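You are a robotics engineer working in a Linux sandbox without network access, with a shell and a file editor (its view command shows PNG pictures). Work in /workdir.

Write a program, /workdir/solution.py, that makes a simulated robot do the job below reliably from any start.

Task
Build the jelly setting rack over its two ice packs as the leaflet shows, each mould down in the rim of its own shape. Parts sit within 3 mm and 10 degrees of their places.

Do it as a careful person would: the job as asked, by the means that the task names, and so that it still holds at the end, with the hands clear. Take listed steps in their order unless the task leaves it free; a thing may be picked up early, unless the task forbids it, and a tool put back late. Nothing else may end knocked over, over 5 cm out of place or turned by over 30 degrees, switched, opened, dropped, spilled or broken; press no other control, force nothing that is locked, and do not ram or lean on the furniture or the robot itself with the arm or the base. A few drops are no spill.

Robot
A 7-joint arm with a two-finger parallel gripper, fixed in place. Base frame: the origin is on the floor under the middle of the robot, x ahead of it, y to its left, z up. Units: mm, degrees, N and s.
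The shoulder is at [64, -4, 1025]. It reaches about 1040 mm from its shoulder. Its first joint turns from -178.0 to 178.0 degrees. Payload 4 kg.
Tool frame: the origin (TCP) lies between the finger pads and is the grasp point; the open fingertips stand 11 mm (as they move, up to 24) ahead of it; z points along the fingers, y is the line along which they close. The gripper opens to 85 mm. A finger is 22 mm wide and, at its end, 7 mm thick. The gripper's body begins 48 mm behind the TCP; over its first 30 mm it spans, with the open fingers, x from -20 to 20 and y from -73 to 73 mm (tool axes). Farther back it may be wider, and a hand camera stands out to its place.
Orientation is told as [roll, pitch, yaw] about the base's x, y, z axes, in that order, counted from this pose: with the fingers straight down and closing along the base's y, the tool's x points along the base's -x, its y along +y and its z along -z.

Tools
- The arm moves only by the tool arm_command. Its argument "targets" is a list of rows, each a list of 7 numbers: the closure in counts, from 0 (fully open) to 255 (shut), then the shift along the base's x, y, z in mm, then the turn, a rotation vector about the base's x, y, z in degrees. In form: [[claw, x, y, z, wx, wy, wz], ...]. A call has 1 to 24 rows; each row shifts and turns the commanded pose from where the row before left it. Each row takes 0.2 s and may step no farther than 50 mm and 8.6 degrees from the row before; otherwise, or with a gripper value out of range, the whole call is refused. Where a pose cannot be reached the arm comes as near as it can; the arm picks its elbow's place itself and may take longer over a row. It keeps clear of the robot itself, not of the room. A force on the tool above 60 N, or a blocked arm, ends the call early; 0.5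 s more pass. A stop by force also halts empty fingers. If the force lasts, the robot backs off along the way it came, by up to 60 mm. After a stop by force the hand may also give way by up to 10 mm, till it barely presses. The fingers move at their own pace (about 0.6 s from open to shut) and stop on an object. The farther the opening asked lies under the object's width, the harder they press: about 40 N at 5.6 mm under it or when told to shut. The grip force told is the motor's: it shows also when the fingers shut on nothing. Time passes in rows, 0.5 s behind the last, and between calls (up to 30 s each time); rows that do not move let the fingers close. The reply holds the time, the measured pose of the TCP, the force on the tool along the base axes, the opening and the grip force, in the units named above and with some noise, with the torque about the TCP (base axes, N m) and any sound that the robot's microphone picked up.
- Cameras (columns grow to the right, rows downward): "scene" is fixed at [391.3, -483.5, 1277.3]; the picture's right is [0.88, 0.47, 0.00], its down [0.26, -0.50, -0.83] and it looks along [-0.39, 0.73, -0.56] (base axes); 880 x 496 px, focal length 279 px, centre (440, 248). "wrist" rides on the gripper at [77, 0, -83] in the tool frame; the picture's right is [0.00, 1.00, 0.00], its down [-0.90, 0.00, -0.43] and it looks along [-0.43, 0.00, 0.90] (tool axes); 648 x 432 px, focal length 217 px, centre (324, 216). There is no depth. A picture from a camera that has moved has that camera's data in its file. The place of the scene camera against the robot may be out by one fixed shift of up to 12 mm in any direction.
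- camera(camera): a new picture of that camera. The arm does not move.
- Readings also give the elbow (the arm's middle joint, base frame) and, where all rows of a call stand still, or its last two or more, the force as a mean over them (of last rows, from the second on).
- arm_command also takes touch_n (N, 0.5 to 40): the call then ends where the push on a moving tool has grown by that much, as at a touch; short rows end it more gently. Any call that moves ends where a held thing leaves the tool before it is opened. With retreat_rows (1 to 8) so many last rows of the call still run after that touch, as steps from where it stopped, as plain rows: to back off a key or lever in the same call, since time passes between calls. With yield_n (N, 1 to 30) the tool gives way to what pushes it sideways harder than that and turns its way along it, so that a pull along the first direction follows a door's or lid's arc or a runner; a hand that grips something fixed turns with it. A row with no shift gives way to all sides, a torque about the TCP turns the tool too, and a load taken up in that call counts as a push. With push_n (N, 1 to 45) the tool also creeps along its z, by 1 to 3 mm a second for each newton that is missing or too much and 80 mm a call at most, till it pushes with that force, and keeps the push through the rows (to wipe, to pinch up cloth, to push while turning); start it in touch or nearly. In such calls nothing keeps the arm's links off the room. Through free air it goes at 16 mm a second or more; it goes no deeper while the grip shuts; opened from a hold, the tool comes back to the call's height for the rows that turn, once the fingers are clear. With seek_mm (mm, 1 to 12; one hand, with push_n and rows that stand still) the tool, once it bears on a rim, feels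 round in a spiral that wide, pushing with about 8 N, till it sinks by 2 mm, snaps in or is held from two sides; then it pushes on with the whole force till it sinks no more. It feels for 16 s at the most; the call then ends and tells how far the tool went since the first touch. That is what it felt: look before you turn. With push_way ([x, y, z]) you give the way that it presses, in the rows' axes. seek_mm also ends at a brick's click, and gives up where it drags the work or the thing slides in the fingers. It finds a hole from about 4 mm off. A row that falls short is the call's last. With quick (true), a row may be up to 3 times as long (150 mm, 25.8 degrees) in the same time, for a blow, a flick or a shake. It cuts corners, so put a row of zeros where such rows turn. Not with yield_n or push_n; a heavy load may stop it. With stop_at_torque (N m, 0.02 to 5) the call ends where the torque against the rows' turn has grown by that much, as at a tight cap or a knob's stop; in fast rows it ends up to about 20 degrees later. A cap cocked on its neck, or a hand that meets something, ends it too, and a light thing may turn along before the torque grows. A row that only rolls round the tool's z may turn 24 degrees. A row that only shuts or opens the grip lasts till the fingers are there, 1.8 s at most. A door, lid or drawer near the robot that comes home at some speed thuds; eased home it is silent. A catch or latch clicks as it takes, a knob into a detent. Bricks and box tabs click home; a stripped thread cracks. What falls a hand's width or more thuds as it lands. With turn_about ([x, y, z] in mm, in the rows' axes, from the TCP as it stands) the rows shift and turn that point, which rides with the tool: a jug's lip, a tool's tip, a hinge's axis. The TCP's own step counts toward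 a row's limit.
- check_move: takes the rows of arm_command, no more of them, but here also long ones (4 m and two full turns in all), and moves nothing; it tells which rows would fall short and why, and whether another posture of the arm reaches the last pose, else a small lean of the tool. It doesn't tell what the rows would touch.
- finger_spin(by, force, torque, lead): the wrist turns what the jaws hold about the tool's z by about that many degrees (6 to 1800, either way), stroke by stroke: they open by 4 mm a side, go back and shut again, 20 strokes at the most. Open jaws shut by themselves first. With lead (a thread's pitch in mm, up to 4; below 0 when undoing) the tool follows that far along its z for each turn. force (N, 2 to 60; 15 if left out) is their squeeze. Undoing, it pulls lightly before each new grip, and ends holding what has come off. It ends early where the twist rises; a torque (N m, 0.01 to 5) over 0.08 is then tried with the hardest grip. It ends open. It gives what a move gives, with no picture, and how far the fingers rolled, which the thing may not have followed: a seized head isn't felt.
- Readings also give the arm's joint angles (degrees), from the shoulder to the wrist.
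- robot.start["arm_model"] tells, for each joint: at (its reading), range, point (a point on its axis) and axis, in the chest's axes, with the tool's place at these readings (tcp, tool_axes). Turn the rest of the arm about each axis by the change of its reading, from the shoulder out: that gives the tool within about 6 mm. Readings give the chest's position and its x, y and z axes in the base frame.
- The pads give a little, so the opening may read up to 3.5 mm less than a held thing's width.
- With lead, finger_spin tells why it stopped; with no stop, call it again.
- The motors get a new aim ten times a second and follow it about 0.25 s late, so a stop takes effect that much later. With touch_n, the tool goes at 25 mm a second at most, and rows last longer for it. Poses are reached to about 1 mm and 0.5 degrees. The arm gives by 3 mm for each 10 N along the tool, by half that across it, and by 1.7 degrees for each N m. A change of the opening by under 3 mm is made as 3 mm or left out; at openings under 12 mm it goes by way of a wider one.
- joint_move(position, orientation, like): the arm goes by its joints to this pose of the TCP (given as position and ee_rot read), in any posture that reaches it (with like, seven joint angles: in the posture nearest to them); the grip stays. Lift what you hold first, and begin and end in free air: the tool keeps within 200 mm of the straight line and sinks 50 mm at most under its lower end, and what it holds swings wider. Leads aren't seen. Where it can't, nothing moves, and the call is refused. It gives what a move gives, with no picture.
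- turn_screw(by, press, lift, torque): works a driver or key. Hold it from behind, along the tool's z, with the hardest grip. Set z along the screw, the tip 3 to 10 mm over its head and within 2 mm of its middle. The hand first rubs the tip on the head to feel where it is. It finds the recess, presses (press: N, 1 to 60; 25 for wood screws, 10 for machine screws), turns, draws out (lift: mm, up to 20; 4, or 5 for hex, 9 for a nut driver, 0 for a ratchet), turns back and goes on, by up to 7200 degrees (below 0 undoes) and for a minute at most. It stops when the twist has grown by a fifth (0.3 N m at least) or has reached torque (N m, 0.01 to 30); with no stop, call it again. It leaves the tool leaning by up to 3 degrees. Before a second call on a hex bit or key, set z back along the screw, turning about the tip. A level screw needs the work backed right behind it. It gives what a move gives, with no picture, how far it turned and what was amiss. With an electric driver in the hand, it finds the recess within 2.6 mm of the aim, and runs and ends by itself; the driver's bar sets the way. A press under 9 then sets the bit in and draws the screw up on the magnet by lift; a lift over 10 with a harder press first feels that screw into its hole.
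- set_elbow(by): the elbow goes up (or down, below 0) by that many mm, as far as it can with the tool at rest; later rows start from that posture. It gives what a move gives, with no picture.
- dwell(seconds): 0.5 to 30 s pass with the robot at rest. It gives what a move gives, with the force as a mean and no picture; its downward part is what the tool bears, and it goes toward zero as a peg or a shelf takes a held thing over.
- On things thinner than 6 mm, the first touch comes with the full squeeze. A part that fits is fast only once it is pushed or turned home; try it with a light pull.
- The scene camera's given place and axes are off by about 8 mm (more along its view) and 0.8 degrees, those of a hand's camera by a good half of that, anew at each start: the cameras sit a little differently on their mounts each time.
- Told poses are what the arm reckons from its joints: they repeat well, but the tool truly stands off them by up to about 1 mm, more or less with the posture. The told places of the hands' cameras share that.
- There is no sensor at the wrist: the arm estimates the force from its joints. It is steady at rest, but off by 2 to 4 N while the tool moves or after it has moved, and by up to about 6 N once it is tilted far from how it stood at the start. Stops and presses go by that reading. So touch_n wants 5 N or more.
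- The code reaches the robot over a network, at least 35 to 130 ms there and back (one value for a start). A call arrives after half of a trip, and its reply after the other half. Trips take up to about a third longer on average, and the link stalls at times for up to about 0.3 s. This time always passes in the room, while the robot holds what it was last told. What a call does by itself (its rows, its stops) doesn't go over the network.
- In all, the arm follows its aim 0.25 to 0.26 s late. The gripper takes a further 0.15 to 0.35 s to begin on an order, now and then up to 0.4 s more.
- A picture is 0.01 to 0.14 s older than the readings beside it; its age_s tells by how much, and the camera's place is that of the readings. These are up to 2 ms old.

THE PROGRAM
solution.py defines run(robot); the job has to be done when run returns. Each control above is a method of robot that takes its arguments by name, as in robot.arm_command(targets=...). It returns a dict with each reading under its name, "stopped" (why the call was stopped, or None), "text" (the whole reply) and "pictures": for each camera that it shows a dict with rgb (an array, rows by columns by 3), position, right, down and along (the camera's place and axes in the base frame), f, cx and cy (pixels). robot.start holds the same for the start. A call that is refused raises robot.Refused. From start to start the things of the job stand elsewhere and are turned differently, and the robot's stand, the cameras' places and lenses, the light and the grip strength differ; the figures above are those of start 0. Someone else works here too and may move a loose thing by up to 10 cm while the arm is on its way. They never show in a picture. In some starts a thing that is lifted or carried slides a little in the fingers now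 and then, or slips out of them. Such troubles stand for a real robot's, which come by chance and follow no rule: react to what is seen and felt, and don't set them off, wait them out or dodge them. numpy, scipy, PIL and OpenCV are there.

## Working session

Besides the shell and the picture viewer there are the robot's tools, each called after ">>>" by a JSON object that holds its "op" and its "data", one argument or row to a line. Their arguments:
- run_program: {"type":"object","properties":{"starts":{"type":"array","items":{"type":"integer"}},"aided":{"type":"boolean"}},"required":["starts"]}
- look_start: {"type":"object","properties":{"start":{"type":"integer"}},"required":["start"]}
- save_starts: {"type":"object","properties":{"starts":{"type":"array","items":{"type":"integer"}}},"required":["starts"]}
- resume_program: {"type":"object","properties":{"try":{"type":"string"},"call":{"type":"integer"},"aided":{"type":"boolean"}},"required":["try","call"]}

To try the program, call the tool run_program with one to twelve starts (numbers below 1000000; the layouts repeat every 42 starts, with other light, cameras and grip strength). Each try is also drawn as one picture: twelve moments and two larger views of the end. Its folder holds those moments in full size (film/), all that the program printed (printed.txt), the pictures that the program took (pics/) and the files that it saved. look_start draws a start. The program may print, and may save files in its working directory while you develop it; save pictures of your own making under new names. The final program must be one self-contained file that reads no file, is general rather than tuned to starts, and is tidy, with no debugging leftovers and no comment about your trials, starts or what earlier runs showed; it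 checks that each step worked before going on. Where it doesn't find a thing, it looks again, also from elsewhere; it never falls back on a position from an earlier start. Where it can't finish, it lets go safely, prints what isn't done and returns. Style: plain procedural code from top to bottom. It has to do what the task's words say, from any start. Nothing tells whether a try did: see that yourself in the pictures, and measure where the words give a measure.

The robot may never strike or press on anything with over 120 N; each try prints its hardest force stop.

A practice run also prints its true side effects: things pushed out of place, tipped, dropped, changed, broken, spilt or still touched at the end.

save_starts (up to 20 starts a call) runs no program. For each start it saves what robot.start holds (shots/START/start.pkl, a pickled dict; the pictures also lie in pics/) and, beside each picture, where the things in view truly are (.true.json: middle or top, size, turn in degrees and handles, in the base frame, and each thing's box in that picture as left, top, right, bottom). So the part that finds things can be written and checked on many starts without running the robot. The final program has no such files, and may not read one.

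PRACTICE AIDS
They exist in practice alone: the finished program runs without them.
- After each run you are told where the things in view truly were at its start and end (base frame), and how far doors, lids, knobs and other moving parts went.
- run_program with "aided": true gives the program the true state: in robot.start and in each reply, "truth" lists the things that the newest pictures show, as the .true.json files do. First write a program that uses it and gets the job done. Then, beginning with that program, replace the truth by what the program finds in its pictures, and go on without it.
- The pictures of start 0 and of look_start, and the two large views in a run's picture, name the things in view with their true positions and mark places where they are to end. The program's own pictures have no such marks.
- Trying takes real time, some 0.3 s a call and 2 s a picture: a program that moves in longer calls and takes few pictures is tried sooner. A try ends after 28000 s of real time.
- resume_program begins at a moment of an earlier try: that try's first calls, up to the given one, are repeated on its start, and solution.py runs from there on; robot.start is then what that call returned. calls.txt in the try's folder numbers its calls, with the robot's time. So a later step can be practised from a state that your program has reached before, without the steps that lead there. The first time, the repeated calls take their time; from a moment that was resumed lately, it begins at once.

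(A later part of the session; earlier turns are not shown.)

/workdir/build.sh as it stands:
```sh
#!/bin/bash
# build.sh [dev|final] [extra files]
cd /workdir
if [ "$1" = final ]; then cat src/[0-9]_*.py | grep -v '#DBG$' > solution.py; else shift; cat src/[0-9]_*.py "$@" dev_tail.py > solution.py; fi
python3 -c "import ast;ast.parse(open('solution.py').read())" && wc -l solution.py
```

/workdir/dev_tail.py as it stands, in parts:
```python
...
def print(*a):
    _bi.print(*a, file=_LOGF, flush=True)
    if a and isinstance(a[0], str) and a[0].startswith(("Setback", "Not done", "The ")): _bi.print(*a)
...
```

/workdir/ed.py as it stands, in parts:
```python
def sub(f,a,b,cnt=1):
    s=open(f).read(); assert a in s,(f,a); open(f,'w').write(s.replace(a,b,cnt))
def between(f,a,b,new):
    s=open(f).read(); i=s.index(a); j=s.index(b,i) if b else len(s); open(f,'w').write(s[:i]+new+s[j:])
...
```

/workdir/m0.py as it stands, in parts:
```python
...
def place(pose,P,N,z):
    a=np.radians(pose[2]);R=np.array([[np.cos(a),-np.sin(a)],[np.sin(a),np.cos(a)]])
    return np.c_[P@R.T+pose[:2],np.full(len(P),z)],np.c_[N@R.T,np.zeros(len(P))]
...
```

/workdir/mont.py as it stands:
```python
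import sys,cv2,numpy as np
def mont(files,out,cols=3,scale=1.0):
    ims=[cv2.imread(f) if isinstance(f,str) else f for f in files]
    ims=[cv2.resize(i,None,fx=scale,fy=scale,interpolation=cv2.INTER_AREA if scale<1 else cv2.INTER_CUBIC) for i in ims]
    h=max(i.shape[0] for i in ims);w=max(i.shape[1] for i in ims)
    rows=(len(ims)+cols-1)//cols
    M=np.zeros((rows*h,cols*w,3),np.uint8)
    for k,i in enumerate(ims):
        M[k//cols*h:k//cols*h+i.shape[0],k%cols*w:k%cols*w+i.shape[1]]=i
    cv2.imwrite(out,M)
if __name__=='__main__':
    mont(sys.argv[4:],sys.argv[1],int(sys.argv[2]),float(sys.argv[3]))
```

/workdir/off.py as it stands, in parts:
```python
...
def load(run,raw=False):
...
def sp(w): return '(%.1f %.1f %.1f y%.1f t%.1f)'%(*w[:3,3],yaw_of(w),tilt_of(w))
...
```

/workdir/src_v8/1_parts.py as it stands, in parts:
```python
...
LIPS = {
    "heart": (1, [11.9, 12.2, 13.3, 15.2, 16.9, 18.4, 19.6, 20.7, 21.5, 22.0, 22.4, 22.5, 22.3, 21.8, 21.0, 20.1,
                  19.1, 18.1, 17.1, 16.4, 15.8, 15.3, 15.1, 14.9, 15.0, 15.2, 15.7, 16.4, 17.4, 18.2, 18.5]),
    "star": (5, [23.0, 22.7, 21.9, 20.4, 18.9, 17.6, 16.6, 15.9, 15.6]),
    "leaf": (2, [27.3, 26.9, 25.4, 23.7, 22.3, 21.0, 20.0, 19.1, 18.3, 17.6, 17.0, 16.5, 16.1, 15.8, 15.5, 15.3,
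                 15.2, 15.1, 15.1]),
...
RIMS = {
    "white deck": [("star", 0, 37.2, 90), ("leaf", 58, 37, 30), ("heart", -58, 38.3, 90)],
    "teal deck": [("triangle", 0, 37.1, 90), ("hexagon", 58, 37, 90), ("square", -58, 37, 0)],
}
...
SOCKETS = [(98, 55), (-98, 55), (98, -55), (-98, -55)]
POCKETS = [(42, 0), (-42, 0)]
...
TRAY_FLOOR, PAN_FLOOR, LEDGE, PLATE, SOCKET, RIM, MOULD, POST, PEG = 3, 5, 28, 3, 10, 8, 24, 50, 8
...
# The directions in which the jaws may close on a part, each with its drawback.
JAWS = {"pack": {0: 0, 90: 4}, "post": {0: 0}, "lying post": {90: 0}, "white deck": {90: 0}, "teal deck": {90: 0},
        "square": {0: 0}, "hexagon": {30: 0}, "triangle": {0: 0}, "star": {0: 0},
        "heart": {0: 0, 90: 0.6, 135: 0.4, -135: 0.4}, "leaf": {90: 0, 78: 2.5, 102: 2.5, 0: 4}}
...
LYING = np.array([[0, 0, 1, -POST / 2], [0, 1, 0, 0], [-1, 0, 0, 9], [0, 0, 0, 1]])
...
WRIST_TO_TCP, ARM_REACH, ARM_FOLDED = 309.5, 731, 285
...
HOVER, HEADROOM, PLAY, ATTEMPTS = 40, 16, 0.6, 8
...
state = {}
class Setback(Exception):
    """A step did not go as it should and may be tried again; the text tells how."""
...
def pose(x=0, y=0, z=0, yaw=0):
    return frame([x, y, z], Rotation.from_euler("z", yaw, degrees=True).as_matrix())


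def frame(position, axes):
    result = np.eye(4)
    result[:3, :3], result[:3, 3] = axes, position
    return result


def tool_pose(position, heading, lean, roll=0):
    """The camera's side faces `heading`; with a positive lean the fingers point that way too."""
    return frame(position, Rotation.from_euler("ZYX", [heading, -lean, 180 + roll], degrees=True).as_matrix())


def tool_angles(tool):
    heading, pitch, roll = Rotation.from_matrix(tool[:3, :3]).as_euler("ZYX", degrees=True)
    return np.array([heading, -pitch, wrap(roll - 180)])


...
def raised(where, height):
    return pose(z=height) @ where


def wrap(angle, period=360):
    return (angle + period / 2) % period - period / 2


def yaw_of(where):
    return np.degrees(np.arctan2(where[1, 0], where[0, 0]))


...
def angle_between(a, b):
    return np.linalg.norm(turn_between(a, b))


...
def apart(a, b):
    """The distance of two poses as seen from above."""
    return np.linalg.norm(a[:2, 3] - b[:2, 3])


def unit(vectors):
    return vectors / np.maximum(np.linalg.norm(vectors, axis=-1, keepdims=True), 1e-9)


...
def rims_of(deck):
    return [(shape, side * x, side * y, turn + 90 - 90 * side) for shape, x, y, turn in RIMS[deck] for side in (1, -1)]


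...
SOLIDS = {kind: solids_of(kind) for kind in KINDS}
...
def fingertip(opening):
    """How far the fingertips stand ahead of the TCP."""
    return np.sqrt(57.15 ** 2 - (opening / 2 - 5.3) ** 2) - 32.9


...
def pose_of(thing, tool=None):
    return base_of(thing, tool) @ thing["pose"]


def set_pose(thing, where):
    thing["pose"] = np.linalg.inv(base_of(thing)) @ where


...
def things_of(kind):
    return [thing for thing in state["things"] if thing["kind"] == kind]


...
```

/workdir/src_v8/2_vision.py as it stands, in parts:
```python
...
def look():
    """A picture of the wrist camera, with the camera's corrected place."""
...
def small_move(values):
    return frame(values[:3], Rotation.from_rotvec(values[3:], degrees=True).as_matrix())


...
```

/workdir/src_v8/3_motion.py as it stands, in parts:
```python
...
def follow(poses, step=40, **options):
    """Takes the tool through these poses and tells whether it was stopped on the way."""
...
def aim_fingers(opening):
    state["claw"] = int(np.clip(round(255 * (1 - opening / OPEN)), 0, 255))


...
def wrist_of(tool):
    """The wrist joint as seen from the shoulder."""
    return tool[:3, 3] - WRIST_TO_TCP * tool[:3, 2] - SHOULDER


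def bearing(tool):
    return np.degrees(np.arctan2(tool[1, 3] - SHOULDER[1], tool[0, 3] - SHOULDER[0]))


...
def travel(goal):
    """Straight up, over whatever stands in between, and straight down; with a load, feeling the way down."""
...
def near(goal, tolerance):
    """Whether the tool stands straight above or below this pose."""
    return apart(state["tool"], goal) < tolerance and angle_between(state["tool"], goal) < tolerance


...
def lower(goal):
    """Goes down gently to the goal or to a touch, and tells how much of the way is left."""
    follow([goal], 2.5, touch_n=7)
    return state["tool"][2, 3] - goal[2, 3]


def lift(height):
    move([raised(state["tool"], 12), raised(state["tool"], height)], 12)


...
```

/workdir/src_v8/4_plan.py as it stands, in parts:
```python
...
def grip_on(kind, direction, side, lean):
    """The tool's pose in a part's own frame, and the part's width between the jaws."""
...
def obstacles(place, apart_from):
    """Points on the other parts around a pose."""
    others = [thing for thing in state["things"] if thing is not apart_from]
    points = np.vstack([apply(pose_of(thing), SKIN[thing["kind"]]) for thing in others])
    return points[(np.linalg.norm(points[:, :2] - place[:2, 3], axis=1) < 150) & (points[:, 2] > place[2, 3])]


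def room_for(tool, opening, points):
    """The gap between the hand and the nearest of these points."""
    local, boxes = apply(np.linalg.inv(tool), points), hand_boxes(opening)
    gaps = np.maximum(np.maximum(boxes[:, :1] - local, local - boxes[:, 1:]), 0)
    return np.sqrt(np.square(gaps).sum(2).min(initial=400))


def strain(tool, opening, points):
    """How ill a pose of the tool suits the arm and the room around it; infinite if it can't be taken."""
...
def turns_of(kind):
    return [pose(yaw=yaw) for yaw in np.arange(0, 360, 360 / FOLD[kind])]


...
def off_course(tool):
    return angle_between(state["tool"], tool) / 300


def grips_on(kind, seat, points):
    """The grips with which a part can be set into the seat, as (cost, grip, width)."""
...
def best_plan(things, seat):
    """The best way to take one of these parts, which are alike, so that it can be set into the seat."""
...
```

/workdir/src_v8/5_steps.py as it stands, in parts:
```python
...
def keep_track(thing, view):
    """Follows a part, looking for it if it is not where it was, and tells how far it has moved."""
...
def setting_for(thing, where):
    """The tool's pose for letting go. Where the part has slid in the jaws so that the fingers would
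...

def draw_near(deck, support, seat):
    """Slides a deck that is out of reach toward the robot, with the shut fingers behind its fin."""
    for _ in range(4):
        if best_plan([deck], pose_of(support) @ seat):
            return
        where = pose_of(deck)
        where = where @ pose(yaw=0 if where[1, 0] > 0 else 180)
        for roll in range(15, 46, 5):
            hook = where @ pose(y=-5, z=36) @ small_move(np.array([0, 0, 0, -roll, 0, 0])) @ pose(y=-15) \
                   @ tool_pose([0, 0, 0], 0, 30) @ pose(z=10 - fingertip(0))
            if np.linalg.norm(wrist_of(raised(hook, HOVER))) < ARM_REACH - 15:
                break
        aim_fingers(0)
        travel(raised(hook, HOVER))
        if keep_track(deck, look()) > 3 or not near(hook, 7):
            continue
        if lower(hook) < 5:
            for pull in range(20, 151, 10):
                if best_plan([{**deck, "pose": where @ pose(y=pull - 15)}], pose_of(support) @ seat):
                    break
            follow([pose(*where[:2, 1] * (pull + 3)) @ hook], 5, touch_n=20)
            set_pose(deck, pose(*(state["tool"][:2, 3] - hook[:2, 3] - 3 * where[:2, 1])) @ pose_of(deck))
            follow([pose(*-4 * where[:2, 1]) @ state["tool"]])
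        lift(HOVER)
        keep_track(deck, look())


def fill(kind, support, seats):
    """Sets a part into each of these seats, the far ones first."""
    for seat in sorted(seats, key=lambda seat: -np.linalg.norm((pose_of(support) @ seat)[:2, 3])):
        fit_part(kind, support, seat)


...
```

View /workdir/view/a.png

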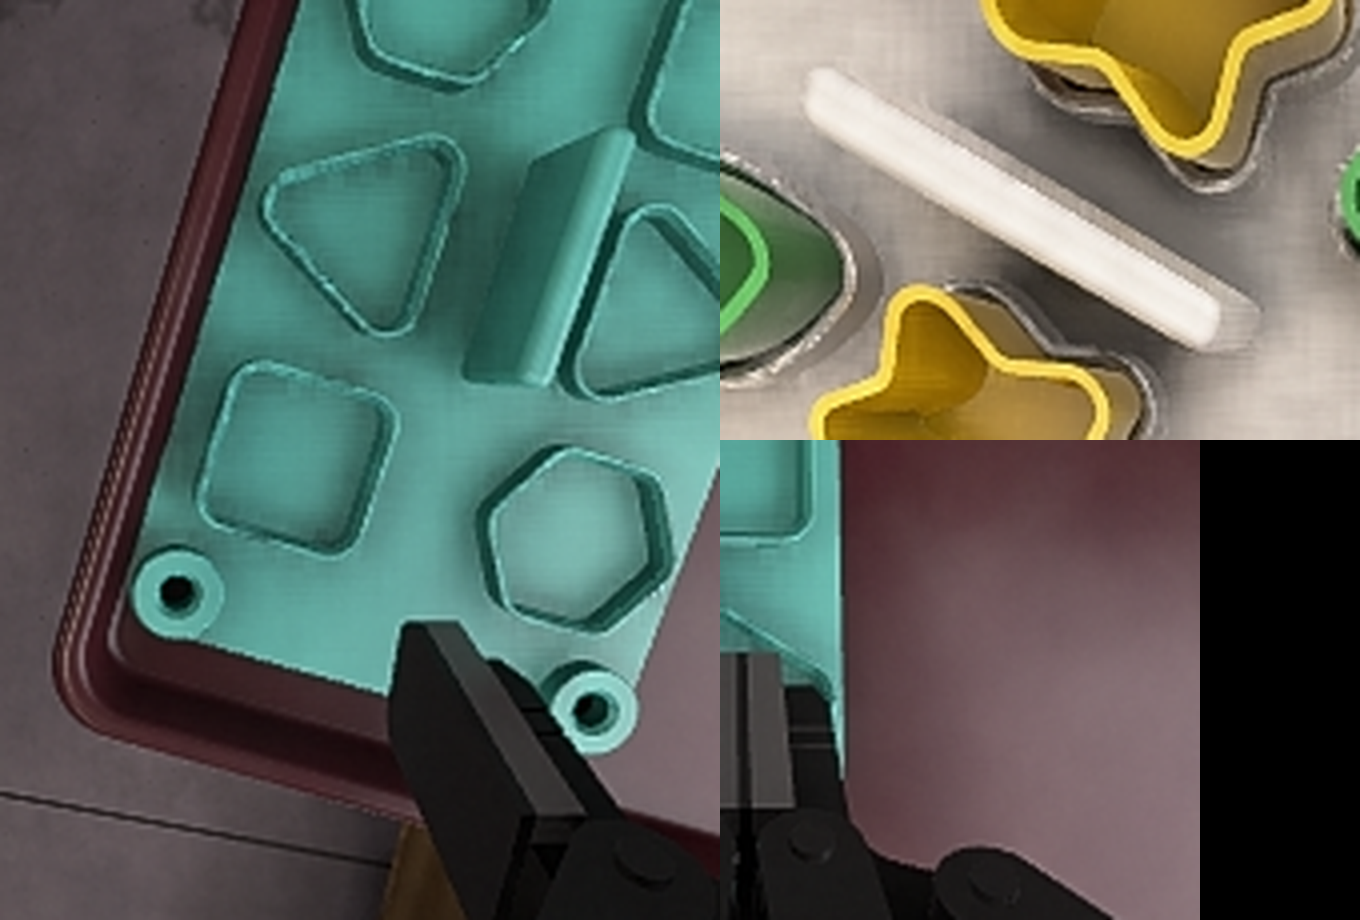

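```bash
cd /workdir && cat ed.py && cat > t24.py <<'E'
from off import *
import time
BASE=pickle.load(open('layouts.pkl','rb'))[19]
def layout(rng,o):
    T=[]; groups=[(list(LIPS),(21,-333),(20,20),8),(['pack','post'],(-108,39),(20,15),7),(list(RIMS),(5,308),(32,20),10),(['pan'],(82,-14),(32,20),20)]
    for ks,mid,jit,turn in groups:
        c=np.mean([p[:2,3] for k,p in BASE if k in ks and k!='post'],0)
        M=pose(*(np.array(o)+mid+rng.uniform(-1,1,2)*jit),0,rng.uniform(-turn,turn))@pose(*-c)
        T+=[{'kind':k,'on':None,'pose':M@p} for k,p in BASE if k in ks]
    return T
def sim(T):
    state.update(things=T,counter=740,tool=tool_pose([600,200,950],0,0),opening=85,claw=0); res={}
    (pan,),(white,),(teal,)=(things_of(k) for k in ('pan','white deck','teal deck')); state['parking']=pose_of(white)
    def step(kind,sup,seat):
        where=pose_of(sup)@seat; loose=[t for t in T if t['kind']==kind and t['on'] is None]; note=''
        if kind in RIMS:
            d=loose[0]; w=pose_of(d); way=w[:2,1]*np.sign(w[1,0])
            pull=best_pull(d,way,where); set_pose(d,pose(*way*pull)@w); note=f'p{pull}'
        p=best_plan(loose,where)
        th=p['thing'] if p else loose[0]
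        if p and kind in RIMS: note+='E' if p['width']>30 else 'F'
        c=p['cost'] if p else np.inf
        if c>=res.get(kind,(-1,))[0]: res[kind]=(c,note)
        th.update(on=sup,pose=seat); state['tool']=tool_pose(where[:3,3]+[0,0,80],bearing(where),20)
    far=lambda sup,seats: sorted(seats,key=lambda s:-np.linalg.norm((pose_of(sup)@s)[:2,3]))
    for s in far(pan,[pose(a,b,PAN_FLOOR) for a,b in POCKETS]): step('pack',pan,s)
    step('white deck',pan,pose(z=LEDGE))
    def rims(d):
        for shape,*_ in RIMS[d['kind']]:
            for s in far(d,[pose(a,b,PLATE,t) for n,a,b,t in rims_of(d['kind']) if n==shape]): step(shape,d,s)
    rims(white)
    for s in far(white,[pose(a,b,SOCKET) for a,b in SOCKETS]): step('post',white,s)
    step('teal deck',white,pose(z=SOCKET+POST)); rims(teal)
    return res
def show(T,tag):
    pan=[t for t in T if t['kind']=='pan'][0]['pose']; wd=[t for t in T if t['kind']=='white deck'][0]['pose']; t0=time.time()
    head=f'{tag} pan {pan[0,3]:.0f},{pan[1,3]:.0f},{wrap(yaw_of(pan)+90,180):.0f} white {wd[0,3]:.0f},{wd[1,3]:.0f}'
    r=sim(T); print(head,' '.join(f'{k[:4]} {c:.1f}{n}' for k,(c,n) in r.items() if c>4 or n),f'{time.time()-t0:.0f}s',flush=True)
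if __name__=='__main__':
    if sys.argv[1]=='real':
        for s,T in sorted(pickle.load(open('layouts.pkl','rb')).items()): show([{'kind':k,'on':None,'pose':p} for k,p in T],s)
    else:
        rng=np.random.default_rng(int(sys.argv[2]))
        for i in range(int(sys.argv[3])):
            o={'far':(rng.uniform(635,665),rng.uniform(250,360)),'farlow':(rng.uniform(635,665),rng.uniform(160,250)),'near':(rng.uniform(470,495),rng.uniform(160,360))}[sys.argv[1]]
            show(layout(rng,o),i)
E
python3 - <<'E'
from ed import *
sub(P,'''JAWS = {"pack": {0: 0, 90: 4}, "post": {0: 0}, "lying post": {90: 0}, "white deck": {90: 0}, "teal deck": {90: 0},
''','''JAWS = {"pack": {0: 0, 90: 4}, "post": {0: 0}, "lying post": {90: 0}, **{deck: {90: 0, 0: 4} for deck in RIMS},
''')
s=open(S).read()
a=s.index('def draw_near'); b=s.index('def fill(')
s=s[:a]+'''def best_pull(deck, way, seat):
    """How far a deck is best drawn this way before it is taken: not at all unless that helps, and never
    past the near end of its tray, where the white deck lay."""
    start, costs = pose_of(deck), {}
    for pull in [0, *range(15, int((state["parking"] - start)[:2, 3] @ way) + 21, 15)]:
        set_pose(deck, pose(*way * pull) @ start)
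        plan = best_plan([deck], seat)
        costs[pull] = plan["cost"] + (4 + pull / 50 if pull else 0) if plan else np.inf
    set_pose(deck, start)
    return min(costs, key=costs.get)


def draw_near(deck, support, seat):
    """Slides a deck that is out of reach toward the robot, with the shut fingers behind its fin."""
    for _ in range(4):
        where = pose_of(deck)
        where = where @ pose(yaw=0 if where[1, 0] > 0 else 180)
        pull = best_pull(deck, where[:2, 1], pose_of(support) @ seat)
        print("    PULL", pull, sp(where))  #DBG
        if not pull:
            return
        for roll in range(15, 46, 5):
            hook = where @ pose(y=-5, z=36) @ small_move(np.array([0, 0, 0, -roll, 0, 0])) @ pose(y=-15) \\
                   @ tool_pose([0, 0, 0], 0, 30) @ pose(z=10 - fingertip(0))
            if np.linalg.norm(wrist_of(raised(hook, HOVER))) < ARM_REACH - 15:
                break
        aim_fingers(0)
        travel(raised(hook, HOVER))
        if keep_track(deck, look()) > 3 or not near(hook, 7):
            continue
        if lower(hook) < 5:
            follow([pose(*where[:2, 1] * (pull + 3)) @ hook], 5, touch_n=20)
            set_pose(deck, pose(*(state["tool"][:2, 3] - hook[:2, 3] - 3 * where[:2, 1])) @ pose_of(deck))
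            follow([pose(*-4 * where[:2, 1]) @ state["tool"]])
        lift(HOVER)
        keep_track(deck, look())


'''+s[b:]
open(S,'w').write(s)
E
(python3 t24.py real > o1.txt &) ; python3 t24.py far 1 24; sleep 5; cat o1.txt
```

```text
def sub(f,a,b,cnt=1):
    s=open(f).read(); assert a in s,(f,a); open(f,'w').write(s.replace(a,b,cnt))
def between(f,a,b,new):
    s=open(f).read(); i=s.index(a); j=s.index(b,i) if b else len(s); open(f,'w').write(s[:i]+new+s[j:])
P,V,M,L,S=['/workdir/src/%s.py'%n for n in ('1_parts','2_vision','3_motion','4_plan','5_steps')]
0 pan 729,326,-6 white 567,681 whit 1.8p0F leaf 6.4 teal 2.4p105F 3s
1 pan 741,269,15 white 569,570 whit 4.5p0E teal 8.5p0E tria 4.2 3s
2 pan 737,282,10 white 541,626 whit 2.5p0F teal 4.3p75F tria 4.0 3s
3 pan 752,231,-3 white 550,566 whit 1.0p0F leaf 4.0 teal 6.1p0E 3s
4 pan 722,278,-9 white 611,580 whit 1.5p0F teal 1.6p150F 3s
5 pan 728,257,-14 white 607,576 whit 1.4p0F teal 1.2p165F 3s
6 pan 738,261,-7 white 598,594 whit 1.5p0F leaf 4.2 teal 2.1p120F 3s
7 pan 720,247,-17 white 579,594 whit 0.9p0F teal 2.2p30F 3s
8 pan 754,318,17 white 558,649 whit 8.7p15E leaf 4.4 teal infp0 tria inf 3s
9 pan 735,331,-11 white 575,649 whit 1.2p0F leaf inf teal 2.2p60F 2s
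10 pan 736,280,-3 white 577,632 whit 1.2p0F leaf 4.6 teal 2.4p45F 3s
11 pan 738,262,2 white 539,602 whit 1.0p0F teal 2.0p60F 3s
12 pan 720,255,16 white 535,576 whit 1.1p0F teal 4.5p0F 3s
13 pan 755,328,-21 white 577,625 whit 1.4p0F leaf 4.8 teal 1.4p150F 2s
14 pan 760,322,-9 white 597,629 whit 1.4p0F leaf inf teal 2.3p75F tria 5.3 2s
15 pan 741,290,15 white 576,620 whit 8.4p0E teal 7.7p165E tria 4.8 3s
16 pan 737,309,1 white 568,637 whit 1.5p0F leaf 4.7 teal 1.9p120F tria 4.4 3s
17 pan 723,306,-22 white 564,600 whit 0.8p0F teal 2.2p30F 4s
18 pan 749,230,3 white 589,543 whit 1.3p0F teal 6.7p0E 3s
19 pan 731,263,-21 white 547,589 whit 0.7p0F teal 4.7p0F 3s
20 pan 737,227,17 white 568,559 whit 2.7p0F teal 6.9p0E 3s
21 pan 769,324,-10 white 582,660 whit 1.8p0F leaf inf teal 1.9p135F tria inf 2s
22 pan 720,292,-21 white 581,592 whit 1.2p0F teal 1.7p135F 3s
23 pan 698,250,-5 white 550,578 whit 0.8p0F teal 1.5p75F 4s
0 pan 689,288,-2 white 530,620 whit 0.8p0F teal 2.3p0F 4s
1 pan 535,265,2 white 437,617 whit 0.5p0F teal 1.2p0F 6s
2 pan 695,303,0 white 496,653 whit 0.9p0F teal 2.3p30F 3s
3 pan 670,285,-9 white 525,580 whit 0.6p0F teal 2.3p0F 4s
4 pan 669,314,-13 white 526,646 whit 1.1p0F teal 1.8p105F 4s
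5 pan 687,295,-2 white 529,584 whit 0.8p0F teal 6.4p0E 4s
6 pan 632,272,6 white 441,604 whit 0.6p0F teal 1.4p0F 4s
7 pan 701,220,5 white 570,520 whit 0.7p0F teal 5.5p0E 4s
8 pan 713,273,11 white 587,613 whit 1.3p0F teal 2.1p105F 3s
9 pan 731,273,1 white 568,582 whit 1.0p0F teal 2.1p60F 3s
10 pan 577,310,-8 white 430,650 whit 0.6p0F teal 2.5p0F 5s
11 pan 644,337,11 white 472,667 whit 1.0p0F teal 2.8p0F 4s
12 pan 597,326,-1 white 490,672 whit 0.9p0F teal 2.3p45F 5s
13 pan 627,175,13 white 459,504 whit 0.7p0F teal 0.9p0F 5s
14 pan 623,236,-19 white 489,566 whit 0.5p0F teal 1.6p0F 4s
15 pan 622,216,-14 white 472,549 whit 0.5p0F teal 1.2p0F 5s
16 pan 691,180,6 white 571,465 whit 0.7p0F teal 2.7p0F 4s
17 pan 564,343,-0 white 399,645 whit 0.5p0F teal 1.1p0F 4s
```

```bash
cd /workdir && cat > t25.py <<'E'
from t22 import *
def detail(x,y,yaw,kind):
    state.update(things=[],counter=740,tool=tool_pose([600,200,950],0,0),opening=85,claw=0)
    T=state['things']; pan={'kind':'pan','on':None,'pose':pose(x,y,740,yaw)}; T.append(pan)
    w={'kind':'white deck','on':pan,'pose':pose(z=LEDGE)}; T.append(w); d=w
    if kind=='leaf':
        T+=[{'kind':n,'on':w,'pose':pose(a,b,PLATE,t)} for n,a,b,t in rims_of('white deck') if n=='star']
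    else:
        d={'kind':'teal deck','on':w,'pose':pose(z=60)}; T.append(d)
    for n,a,b,t in rims_of(d['kind']):
        if n!=kind: continue
        seat=pose_of(d)@pose(a,b,PLATE,t); pts=obstacles(seat,None); print(kind,sp(seat))
        for direction in JAWS[kind]:
            for side in (1,-1):
                for turn in turns_of(kind):
                    out=[]
                    for lean in range(0,51,5):
                        g,wd=grip_on(kind,direction,side,lean); tool=seat@turn@g
                        out.append('%3.0f/%4.1f'%(np.linalg.norm(wrist_of(raised(tool,HOVER))),room_for(tool,wd+5,pts)))
                    if tool[:2,2]@unit(seat[:2,3])>0: print(' ',direction,side,'%4.0f'%tool_angles(tool)[0],' '.join(out))
detail(760,322,-99,'leaf'); detail(769,324,-100,'triangle'); detail(754,318,-73,'triangle')
E
python3 t25.py
```

```text
leaf (787.5 258.9 771.0 y-69.0 t0.0)
  90 1  -69 783/ 3.0 783/ 3.4 783/ 3.3 784/ 3.2 786/ 3.2 788/ 3.4 790/ 3.2 794/ 3.0 797/ 3.0 802/ 3.0 806/ 1.6
  90 -1  -69 783/ 3.0 783/ 3.4 783/ 3.3 784/ 3.2 786/ 3.2 788/ 3.4 790/ 3.2 794/ 3.0 797/ 3.0 802/ 3.0 806/ 1.6
  78 1   99 783/ 3.1 778/ 3.1 774/ 3.3 771/ 3.3 768/ 3.1 766/ 3.0 765/ 3.1 764/ 3.3 764/ 3.0 765/ 2.9 767/ 2.9
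  78 -1   99 783/ 3.1 778/ 3.1 774/ 3.3 771/ 3.3 768/ 3.1 766/ 3.0 765/ 3.1 764/ 3.3 764/ 3.0 765/ 2.9 767/ 2.9
  102 1  -57 783/ 3.1 777/ 3.1 771/ 3.3 767/ 3.3 763/ 3.1 759/ 3.0 757/ 3.1 755/ 3.3 754/ 3.0 754/ 2.1 755/ 0.7
  102 -1  -57 783/ 3.1 777/ 3.1 771/ 3.3 767/ 3.3 763/ 3.1 759/ 3.0 757/ 3.1 755/ 3.3 754/ 3.0 754/ 2.1 755/ 0.7
  0 1   21 782/ 1.6 755/ 0.7 727/ 0.5 699/ 0.0 671/ 0.0 644/ 0.0 617/ 0.0 592/ 0.0 567/ 0.0 545/ 0.0 524/ 0.0
  0 -1   21 782/ 1.6 755/ 0.7 727/ 0.5 699/ 0.0 671/ 0.0 644/ 0.0 617/ 0.0 592/ 0.0 567/ 0.0 545/ 0.0 524/ 0.0
leaf (732.5 385.1 771.0 y111.0 t0.0)
  90 1  111 786/ 3.0 782/ 3.4 779/ 3.3 776/ 3.2 774/ 3.2 773/ 3.4 772/ 3.2 773/ 3.0 774/ 3.0 775/ 3.0 778/ 1.6
  90 -1  111 786/ 3.0 782/ 3.4 779/ 3.3 776/ 3.2 774/ 3.2 773/ 3.4 772/ 3.2 773/ 3.0 774/ 3.0 775/ 3.0 778/ 1.6
  78 1   99 786/ 3.1 776/ 3.1 767/ 3.3 759/ 3.3 751/ 3.1 745/ 3.0 739/ 3.1 734/ 3.3 730/ 3.0 727/ 0.6 725/ 0.0
  78 -1   99 786/ 3.1 776/ 3.1 767/ 3.3 759/ 3.3 751/ 3.1 745/ 3.0 739/ 3.1 734/ 3.3 730/ 3.0 727/ 0.6 725/ 0.0
  102 1  -57 786/ 3.1 785/ 3.1 784/ 3.3 784/ 3.3 785/ 3.1 786/ 3.0 788/ 3.1 791/ 3.3 794/ 3.0 797/ 2.9 801/ 2.9
  102 -1  -57 786/ 3.1 785/ 3.1 784/ 3.3 784/ 3.3 785/ 3.1 786/ 3.0 788/ 3.1 791/ 3.3 794/ 3.0 797/ 2.9 801/ 2.9
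  0 1   21 785/ 1.6 758/ 2.4 731/ 3.2 703/ 3.0 676/ 2.7 649/ 2.1 622/ 1.6 597/ 0.7 573/ 0.0 551/ 0.0 531/ 0.0
  0 -1   21 785/ 1.6 758/ 2.4 731/ 3.2 703/ 3.0 676/ 2.7 649/ 2.1 622/ 1.6 597/ 0.7 573/ 0.0 551/ 0.0 531/ 0.0
triangle (805.5 317.6 831.0 y-10.0 t0.0)
  0 1   80 836/ 2.4 821/ 2.4 807/ 2.4 792/ 2.4 779/ 2.4 766/ 2.4 753/ 2.4 742/ 2.4 731/ 2.4 722/ 2.4 714/ 2.4
  0 1  -40 828/ 3.2 816/ 3.0 804/ 2.1 793/ 1.3 782/ 0.0 771/ 0.0 761/ 0.0 753/ 0.0 745/ 0.0 738/ 0.0 732/ 0.0
  0 -1   20 832/ 3.2 805/ 3.0 777/ 2.1 749/ 1.3 721/ 0.0 693/ 0.0 665/ 0.0 639/ 0.0 613/ 0.0 589/ 0.0 566/ 0.0
triangle (732.5 330.4 831.0 y170.0 t0.0)
  0 1   20 772/ 3.2 745/ 3.3 718/ 3.2 690/ 3.3 662/ 3.5 634/ 3.2 606/ 3.1 579/ 3.1 553/ 3.3 529/ 3.1 506/ 3.0
  0 -1   80 769/ 2.4 753/ 2.4 738/ 2.4 722/ 2.4 707/ 2.4 693/ 2.4 679/ 2.4 666/ 2.4 655/ 2.4 644/ 2.4 635/ 2.4
  0 -1  -40 776/ 3.2 766/ 3.3 756/ 3.2 746/ 3.3 736/ 3.5 728/ 3.2 720/ 3.1 712/ 3.1 706/ 3.3 700/ 3.1 696/ 3.0
triangle (789.5 328.8 831.0 y17.0 t0.0)
  0 1  107 826/ 2.4 823/ 2.4 821/ 2.4 818/ 2.4 817/ 2.4 815/ 2.4 814/ 2.4 814/ 2.4 814/ 2.4 815/ 2.4 816/ 2.4
  0 1  -13 820/ 3.2 798/ 3.0 776/ 2.1 754/ 1.3 733/ 0.0 712/ 0.0 691/ 0.0 672/ 0.0 653/ 0.0 636/ 0.0 621/ 0.0
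  0 -1   47 820/ 3.2 795/ 3.0 770/ 2.1 744/ 1.3 718/ 0.0 693/ 0.0 668/ 0.0 644/ 0.0 621/ 0.0 600/ 0.0 580/ 0.0
triangle (718.5 307.2 831.0 y-163.0 t0.0)
  0 1   47 752/ 3.2 727/ 3.3 702/ 3.2 676/ 3.3 650/ 3.5 625/ 3.2 600/ 3.1 576/ 3.1 553/ 3.3 531/ 3.1 511/ 3.0
  0 -1  107 747/ 2.4 743/ 2.4 740/ 2.4 738/ 2.4 736/ 2.4 734/ 2.4 733/ 2.4 733/ 2.4 733/ 2.4 734/ 2.4 735/ 2.4
  0 -1  -13 753/ 3.2 732/ 3.3 711/ 3.2 690/ 3.3 669/ 3.5 648/ 3.2 628/ 3.1 609/ 3.1 591/ 3.3 575/ 3.1 560/ 3.0
```

```bash
cd /workdir && python3 - <<'E'
from ed import *
between(L,'def best_setting','def off_course','''def releases(kind, seat, coarse=False):
    """The poses in which a part may be let go, as (drawback, pose), the best first: in its seat or, to give
    the fingers room and the arm reach, a little higher or leaning toward the robot. Plans use only the
    coarse ones, which leave a reserve for a part that slides in the jaws."""
    most = 1 if kind in RIMS else 9 if kind in LIPS else 3
    steps = product((0, 2, 4), range(0, most - 2, 2) or [0]) if coarse else product(range(11), range(most + 1))
    for drawback, fall, lean in sorted((1.5 * fall + 0.8 * lean, fall, lean) for fall, lean in steps):
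        tilt = Rotation.from_rotvec(-lean * pose(yaw=bearing(seat))[:3, 1], degrees=True).as_matrix() @ seat[:3, :3]
        dip = (SOLIDS[kind][0][0] @ (seat[2, :2] - tilt[2, :2])).max()
        yield drawback, raised(frame(seat[:3, 3], tilt), fall + dip)


def best_setting(kind, grip, width, seat, points):
    """The strain and the tool's pose for setting a part, held with this grip, into its seat."""
    tools = [seat @ turn @ grip for turn in turns_of(kind)]
    costs = [strain(tool, width + 5, points) + off_course(tool) for tool in tools]
    return min(costs), tools[np.argmin(costs)]


''')
between(L,'def grips_on',None,'''def grips_on(kind, seat, points):
    """The grips with which a part can be set into the seat, as (cost, grip, width)."""
    lying = kind == "lying post"  # taken with the hand leaning back, it stands when the hand leans far forward
    leans = (-25, -30, -35) if lying else range(0, 51 if kind in RIMS else 41, 5)
    for (direction, drawback), side, lean in product(JAWS[kind].items(), (-1,) if lying else (1, -1), leans):
        grip, width = grip_on(kind, direction, side, lean)
        setting = best_setting("post", np.linalg.inv(LYING) @ grip, width, seat, points) if lying \\
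            else best_setting(kind, grip, width, seat, points)
        yield drawback + (lean / 30) ** 2 + setting[0], grip, width


def best_plan(things, seat):
    """The best way to take one of these parts, which are alike, so that it can be set into the seat."""
    best = {"cost": np.inf}
    for thing in things:
        kind, start = thing["kind"], pose_of(thing)
        points, slacks = obstacles(start, thing), (6,) if kind == "pack" else (14, 9, 5)
        for drawback, release in releases(kind, seat, coarse=True):
            for base, grip, width in grips_on(kind, release, obstacles(seat, thing)) if drawback < best["cost"] else []:
                for turn, slack in product(turns_of(kind) if base + drawback < best["cost"] else [], slacks):
                    tool = start @ turn @ grip
                    cost = drawback + base + (14 - slack) ** 2 / 30 + strain(tool, width + slack, points)
                    cost += off_course(tool) + 8 * shunned(thing, tool, slack)
                    if cost < best["cost"]:
                        best = dict(cost=cost, thing=thing, turn=turn, tool=tool, width=width, slack=slack)
    return best if "thing" in best else None


def shunned(thing, tool, slack):
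    """How often the fingers have come down on something with about this grip."""
    return sum(apart(tool, old) < 15 and abs(tool[:3, 1] @ old[:3, 1]) > 0.9 and slack == tried
               for old, tried in thing.get("shunned", []))
''')
between(S,'def setting_for','def aim_for','''def setting_for(thing, where):
    """The tool's pose for letting a held part go into this place."""
    grip, points, best = np.linalg.inv(thing["pose"]), obstacles(where, thing), (np.inf, None)
    for drawback, release in releases(thing["kind"], where):
        if drawback < best[0]:
            cost, tool = best_setting(thing["kind"], grip, state["width"], release, points)
            best = min(best, (cost + drawback, tool), key=lambda entry: entry[0])
    if best[0] == np.inf:
        raise Setback(f"the {thing['kind']} can't be set down as it is held")
    return best[1]


''')
E
(python3 t24.py real > o1.txt &) ; python3 t24.py far 1 40; sleep 5; cat o1.txt
```

```text
0 pan 729,326,-6 white 567,681 whit 1.8p0F leaf 6.4 teal 2.4p105F 5s
1 pan 741,269,15 white 569,570 whit 4.5p0E teal 6.9p0E tria 4.2 4s
2 pan 737,282,10 white 541,626 whit 2.5p0F teal 4.6p60F tria 4.0 4s
3 pan 752,231,-3 white 550,566 whit 1.0p0F leaf 4.0 teal 6.1p0E 4s
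4 pan 722,278,-9 white 611,580 whit 1.5p0F teal 1.6p150F 5s
5 pan 728,257,-14 white 607,576 whit 1.4p0F teal 1.2p165F 5s
6 pan 738,261,-7 white 598,594 whit 1.5p0F leaf 4.2 teal 2.1p120F 5s
7 pan 720,247,-17 white 579,594 whit 0.9p0F teal 3.2p0F 4s
8 pan 754,318,17 white 558,649 whit 8.6p0E leaf 4.4 teal 8.1p165E tria 10.7 5s
9 pan 735,331,-11 white 575,649 whit 1.2p0F leaf 7.3 teal 4.6p0F 4s
10 pan 736,280,-3 white 577,632 whit 1.2p0F leaf 4.3 teal 3.9p0F 5s
11 pan 738,262,2 white 539,602 whit 1.0p0F teal 4.6p0F 4s
12 pan 720,255,16 white 535,576 whit 1.1p0F teal 4.5p0F 4s
13 pan 755,328,-21 white 577,625 whit 1.4p0F leaf 4.8 teal 1.4p150F 4s
14 pan 760,322,-9 white 597,629 whit 1.4p0F leaf 10.3 teal 2.3p75F tria 5.3 4s
15 pan 741,290,15 white 576,620 whit 7.9p0E teal 7.4p165E tria 4.8 4s
16 pan 737,309,1 white 568,637 whit 1.5p0F leaf 4.7 teal 1.9p120F tria 4.4 4s
17 pan 723,306,-22 white 564,600 whit 0.8p0F teal 3.2p0F 4s
18 pan 749,230,3 white 589,543 whit 1.3p0F teal 6.4p0E 4s
19 pan 731,263,-21 white 547,589 whit 0.7p0F teal 3.2p0F 4s
20 pan 737,227,17 white 568,559 whit 2.7p0F teal 6.4p0E 4s
21 pan 769,324,-10 white 582,660 whit 1.8p0F leaf inf teal 1.9p135F tria 8.0 4s
22 pan 720,292,-21 white 581,592 whit 1.2p0F teal 8.2p0E 5s
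23 pan 698,250,-5 white 550,578 whit 0.8p0F teal 4.2p0F 4s
24 pan 758,338,-13 white 590,652 whit 1.8p0F leaf 9.5 teal 2.2p120F 4s
25 pan 736,355,8 white 554,686 whit 3.7p0F leaf 5.3 teal 4.8p60F tria 10.0 4s
26 pan 708,307,9 white 609,643 whit 1.9p0F teal 2.4p120F 4s
27 pan 687,241,8 white 582,587 whit 1.0p0F teal 2.2p75F 5s
28 pan 719,269,13 white 590,606 whit 1.3p0F teal 2.6p105F 4s
29 pan 753,264,11 white 556,612 whit 4.8p0E teal 8.3p0E tria 4.9 4s
30 pan 754,329,-13 white 570,677 whit 1.8p0F leaf 8.5 teal 2.3p105F 4s
31 pan 723,261,-13 white 563,586 whit 0.9p0F teal 4.2p0F 4s
32 pan 732,289,-15 white 610,591 whit 1.9p0F leaf 4.3 teal 1.6p165F 5s
33 pan 733,276,14 white 577,576 whit 3.4p0F teal 7.3p0E 4s
34 pan 729,342,11 white 605,656 whit 3.9p0F leaf 4.4 teal 6.0p75F tria 6.0 4s
35 pan 715,287,-1 white 567,616 whit 1.2p0F teal 1.6p120F 4s
36 pan 719,347,9 white 595,659 whit 2.9p0F leaf 4.5 teal 2.8p165F tria 4.7 4s
37 pan 752,266,7 white 566,599 whit 3.2p0F teal 8.0p0E tria 4.6 4s
38 pan 762,285,-19 white 571,586 whit 0.9p0F leaf 5.6 teal 4.6p0F 4s
39 pan 699,330,13 white 559,644 whit 1.2p0F teal 4.7p0F 4s
0 pan 689,288,-2 white 530,620 whit 0.8p0F teal 2.3p0F 4s
1 pan 535,265,2 white 437,617 whit 0.5p0F teal 1.2p0F 7s
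2 pan 695,303,0 white 496,653 whit 0.9p0F teal 3.3p0F 4s
3 pan 670,285,-9 white 525,580 whit 0.6p0F teal 2.3p0F 5s
4 pan 669,314,-13 white 526,646 whit 1.1p0F teal 1.8p105F 5s
5 pan 687,295,-2 white 529,584 whit 0.8p0F teal 4.2p0F 4s
6 pan 632,272,6 white 441,604 whit 0.6p0F teal 1.4p0F 5s
7 pan 701,220,5 white 570,520 whit 0.7p0F teal 5.5p0E 5s
8 pan 713,273,11 white 587,613 whit 1.3p0F teal 2.1p105F 4s
9 pan 731,273,1 white 568,582 whit 1.0p0F teal 6.0p0F 4s
10 pan 577,310,-8 white 430,650 whit 0.6p0F teal 2.5p0F 5s
11 pan 644,337,11 white 472,667 whit 1.0p0F teal 2.8p0F 4s
12 pan 597,326,-1 white 490,672 whit 0.9p0F teal 3.8p0F 6s
13 pan 627,175,13 white 459,504 whit 0.7p0F teal 0.9p0F 6s
14 pan 623,236,-19 white 489,566 whit 0.5p0F teal 1.6p0F 5s
15 pan 622,216,-14 white 472,549 whit 0.5p0F teal 1.2p0F 5s
16 pan 691,180,6 white 571,465 whit 0.7p0F teal 2.7p0F 5s
17 pan 564,343,-0 white 399,645 whit 0.5p0F teal 1.1p0F 6s
18 pan 749,204,-9 white 541,524 whit 0.6p0F teal 2.4p0F 4s
19 pan 699,206,-2 white 490,534 whit 0.6p0F teal 1.3p0F 4s
```

```bash
cd /workdir && cat > t26.py <<'E'
import t24,sys
from t24 import *
RIMS["white deck"][:]=[RIMS["white deck"][i] for i in (1,0,2)]
JAWS['leaf'][0]=7
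rng=np.random.default_rng(1)
for i in range(40):
    o=(rng.uniform(635,665),rng.uniform(250,360)); T=layout(rng,o)
    if i in (0,8,9,14,21,24,25,30,38):
        r=sim(T); print(i,{k:round(float(r[k][0]),1) for k in ('leaf','star','heart')},flush=True)
for s,T in sorted(pickle.load(open('layouts.pkl','rb')).items())[::2]:
    r=sim([{'kind':k,'on':None,'pose':p} for k,p in T]); print('real',s,{k:round(float(r[k][0]),1) for k in ('leaf','star','heart')},flush=True)
E
python3 t26.py > o1.txt & sed -e '/^RIMS\[/d' -e '/^JAWS\[/d' t26.py > t27.py; python3 t27.py; wait; echo; cat o1.txt; grep -h "plan leaf" runs/02[2-8]*/log.txt | awk '{print $6}' | sort | uniq -c
```

```text
0 {'leaf': 4.6, 'star': 0.5, 'heart': 1.5}
8 {'leaf': 4.8, 'star': 0.5, 'heart': 1.2}
9 {'leaf': 4.4, 'star': 0.5, 'heart': 1.3}
14 {'leaf': 3.1, 'star': 0.4, 'heart': 1.2}
21 {'leaf': 10.0, 'star': 0.6, 'heart': 1.4}
24 {'leaf': 1.6, 'star': 0.5, 'heart': 1.3}
25 {'leaf': 3.0, 'star': 0.5, 'heart': 1.2}
30 {'leaf': 2.3, 'star': 0.5, 'heart': 1.3}
38 {'leaf': 4.2, 'star': 0.4, 'heart': 1.3}
real 0 {'leaf': 1.0, 'star': 0.4, 'heart': 1.0}
real 2 {'leaf': 1.6, 'star': 0.4, 'heart': 1.2}
real 4 {'leaf': 1.0, 'star': 0.4, 'heart': 1.1}
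real 6 {'leaf': 0.9, 'star': 0.4, 'heart': 1.2}
real 8 {'leaf': 1.3, 'star': 0.4, 'heart': 1.1}
real 10 {'leaf': 1.0, 'star': 0.4, 'heart': 1.2}
real 12 {'leaf': 1.0, 'star': 0.4, 'heart': 1.2}
real 14 {'leaf': 0.9, 'star': 0.5, 'heart': 1.0}
real 16 {'leaf': 0.8, 'star': 0.4, 'heart': 1.0}
real 18 {'leaf': 3.4, 'star': 0.4, 'heart': 1.1}

0 {'leaf': 4.5, 'star': 0.8, 'heart': 1.5}
8 {'leaf': 4.8, 'star': 0.9, 'heart': 1.2}
9 {'leaf': 4.4, 'star': 0.9, 'heart': 1.3}
14 {'leaf': 3.1, 'star': 0.9, 'heart': 1.2}
21 {'leaf': 10.0, 'star': 1.6, 'heart': 1.5}
24 {'leaf': 1.6, 'star': 0.6, 'heart': 1.3}
25 {'leaf': 3.0, 'star': 0.6, 'heart': 1.3}
30 {'leaf': 2.3, 'star': 0.6, 'heart': 1.3}
38 {'leaf': 4.2, 'star': 0.9, 'heart': 1.4}
real 0 {'leaf': 1.0, 'star': 0.7, 'heart': 1.0}
real 2 {'leaf': 1.6, 'star': 0.6, 'heart': 1.2}
real 4 {'leaf': 1.0, 'star': 0.6, 'heart': 1.1}
real 6 {'leaf': 0.9, 'star': 0.5, 'heart': 1.2}
real 8 {'leaf': 1.3, 'star': 0.6, 'heart': 1.1}
real 10 {'leaf': 1.0, 'star': 0.5, 'heart': 1.2}
real 12 {'leaf': 1.0, 'star': 0.5, 'heart': 1.2}
real 14 {'leaf': 0.9, 'star': 0.6, 'heart': 1.0}
real 16 {'leaf': 0.8, 'star': 0.5, 'heart': 1.0}
real 18 {'leaf': 3.4, 'star': 0.7, 'heart': 1.1}
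     96 32.2
```

```bash
cd /workdir && cat > t26.py <<'E'
from t22 import *
import t22
def cost(x,y,yaw,first):
    state.update(things=[],counter=740,tool=tool_pose([600,200,950],0,0),opening=85,claw=0)
    T=state['things']; pan={'kind':'pan','on':None,'pose':pose(x,y,740,yaw)}; T.append(pan)
    w={'kind':'white deck','on':pan,'pose':pose(z=LEDGE)}; T.append(w); out=[]
    for shape in first:
        for s in sorted([pose(a,b,PLATE,t) for n,a,b,t in rims_of('white deck') if n==shape],key=lambda s:-np.linalg.norm((pose_of(w)@s)[:2,3])):
            seat=pose_of(w)@s; pts=obstacles(seat,None)
            c,d,wd=min((d+c,d,wd) for d,r in releases(shape,seat,True) for c,g,wd in grips_on(shape,r,pts))
            out.append(f'{shape[0]}{c:.1f}/{d:.1f}/{wd:.0f}'); T.append({'kind':shape,'on':w,'pose':s})
    return ' '.join(out)
for p in [(743,312,-80),(760,322,-99),(769,324,-100),(758,338,-103),(775,340,-95),(775,340,-105),(775,340,-85),(775,340,-72),(775,250,-100)]:
    print(p,cost(*p,['star','leaf']),'|',cost(*p,['leaf','star']))
E
python3 t26.py
```

```text
(743, 312, -80) s0.6/0.0/44 s0.3/0.0/44 l4.1/0.0/33 l3.2/1.6/32 | l4.1/0.0/33 l3.2/1.6/32 s0.7/0.0/44 s0.3/0.0/44
(760, 322, -99) s0.6/0.0/44 s0.4/0.0/44 l10.2/4.8/33 l4.9/0.0/57 | l10.2/4.8/33 l4.4/0.0/57 s1.8/0.0/44 s1.0/0.0/44
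(769, 324, -100) s0.7/0.0/44 s0.4/0.0/44 l5.0/0.0/57 linf/0.0/32 | l4.5/0.0/57 linf/0.0/32 s3.2/0.0/44 s1.1/0.0/44
(758, 338, -103) s0.6/0.0/44 s0.4/0.0/44 l5.2/0.0/57 l9.2/4.8/33 | l4.5/0.0/57 l9.2/4.8/33 s4.8/1.6/44 s1.3/0.0/44
(775, 340, -95) s0.8/0.0/44 s0.5/0.0/44 linf/0.0/32 l5.5/0.0/57 | linf/0.0/32 l4.6/0.0/57 s4.0/0.0/44 s1.4/0.0/44
(775, 340, -105) s0.8/0.0/44 s0.5/0.0/44 l5.4/0.0/57 l10.7/4.8/33 | l4.5/0.0/57 l10.7/4.8/33 s9.0/3.0/44 s2.3/1.6/44
(775, 340, -85) s0.9/0.0/44 s0.5/0.0/44 l9.2/3.2/33 l4.9/0.0/57 | l9.2/3.2/33 l4.4/0.0/57 s1.5/0.0/44 s0.9/0.0/44
(775, 340, -72) s0.9/0.0/44 s0.5/0.0/44 l5.1/0.0/33 l4.0/0.0/33 | l5.1/0.0/33 l4.0/0.0/33 s1.3/0.0/44 s0.8/0.0/44
(775, 250, -100) s0.6/0.0/44 s0.3/0.0/44 l7.1/1.6/33 l4.6/0.0/57 | l7.1/1.6/33 l4.4/0.0/57 s1.1/0.0/44 s0.6/0.0/44
```

```bash
cd /workdir && sed -i 's/most = 1 if kind in RIMS else 9 if kind in LIPS else 3/most = 1 if kind in RIMS else 11 if kind in LIPS else 3/' src/4_plan.py && python3 t26.py | cut -d'|' -f1;  sed 's/^for p in/JAWS["leaf"].update({70:6,110:6})\nfor p in/' t26.py > t27.py; sed -i 's/else 11 if kind in LIPS/else 9 if kind in LIPS/' src/4_plan.py; python3 t27.py | cut -d'|' -f1
```

```text
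(743, 312, -80) s0.6/0.0/44 s0.3/0.0/44 l4.1/0.0/33 l3.2/1.6/32 
(760, 322, -99) s0.6/0.0/44 s0.4/0.0/44 l10.1/6.4/33 l4.9/0.0/57 
(769, 324, -100) s0.7/0.0/44 s0.4/0.0/44 l5.0/0.0/57 l11.6/6.4/33 
(758, 338, -103) s0.6/0.0/44 s0.4/0.0/44 l5.2/0.0/57 l9.2/4.8/33 
(775, 340, -95) s0.8/0.0/44 s0.5/0.0/44 l13.0/6.4/33 l5.5/0.0/57 
(775, 340, -105) s0.8/0.0/44 s0.5/0.0/44 l5.4/0.0/57 l10.7/4.8/33 
(775, 340, -85) s0.9/0.0/44 s0.5/0.0/44 l9.2/3.2/33 l4.9/0.0/57 
(775, 340, -72) s0.9/0.0/44 s0.5/0.0/44 l5.1/0.0/33 l4.0/0.0/33 
(775, 250, -100) s0.6/0.0/44 s0.3/0.0/44 l7.1/1.6/33 l4.6/0.0/57 
(743, 312, -80) s0.6/0.0/44 s0.3/0.0/44 l4.1/0.0/33 l3.2/1.6/32 
(760, 322, -99) s0.6/0.0/44 s0.4/0.0/44 l10.2/4.8/33 l4.9/0.0/57 
(769, 324, -100) s0.7/0.0/44 s0.4/0.0/44 l5.0/0.0/57 l11.7/3.2/34 
(758, 338, -103) s0.6/0.0/44 s0.4/0.0/44 l5.2/0.0/57 l8.8/0.0/34 
(775, 340, -95) s0.8/0.0/44 s0.5/0.0/44 l12.4/3.2/34 l5.5/0.0/57 
(775, 340, -105) s0.8/0.0/44 s0.5/0.0/44 l5.4/0.0/57 l9.7/0.0/34 
(775, 340, -85) s0.9/0.0/44 s0.5/0.0/44 l9.2/3.2/33 l4.9/0.0/57 
(775, 340, -72) s0.9/0.0/44 s0.5/0.0/44 l5.1/0.0/33 l4.0/0.0/33 
(775, 250, -100) s0.6/0.0/44 s0.3/0.0/44 l7.1/1.6/33 l4.6/0.0/57 
```

```bash
cd /workdir && python3 - <<'E'
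from ed import *
between(L,'def releases','def best_setting','''def releases(kind, seat, planning=False):
    """The poses in which a part may be let go, as (drawback, pose), the best first: in its seat or, to give
    the fingers room and the arm reach, a little higher or leaning toward the robot. Planning leaves some
    of this in reserve for a part that slides in the jaws."""
    if planning:
        falls, leans = range(0, 5, 2), range(0, 9 if kind in LIPS else 1, 2)
    else:
        falls, leans = range(11), range(11 if kind in LIPS else 2 if kind in RIMS else 4)
    for drawback, fall, lean in sorted((1.5 * fall + 0.8 * lean, fall, lean) for fall, lean in product(falls, leans)):
        axes = Rotation.from_rotvec(-lean * pose(yaw=bearing(seat))[:3, 1], degrees=True).as_matrix() @ seat[:3, :3]
        dip = (SOLIDS[kind][0][0] @ (seat[2, :2] - axes[2, :2])).max()
        yield drawback, raised(frame(seat[:3, 3], axes), fall + dip)


''')
sub(L,'coarse=True','planning=True')
E
cat > force_a.py <<'E'

JAWS.update({"white deck": {0: 0}, "teal deck": {0: 0}, "leaf": {78: 0, 102: 0}})
_releases = releases
def releases(kind, seat, planning=False):
    for d, r in _releases(kind, seat, planning):
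        if kind not in LIPS or angle_between(seat, r) > 7.5: yield d, r
E
./build.sh dev force_a.py
```

```text
1506 solution.py
```

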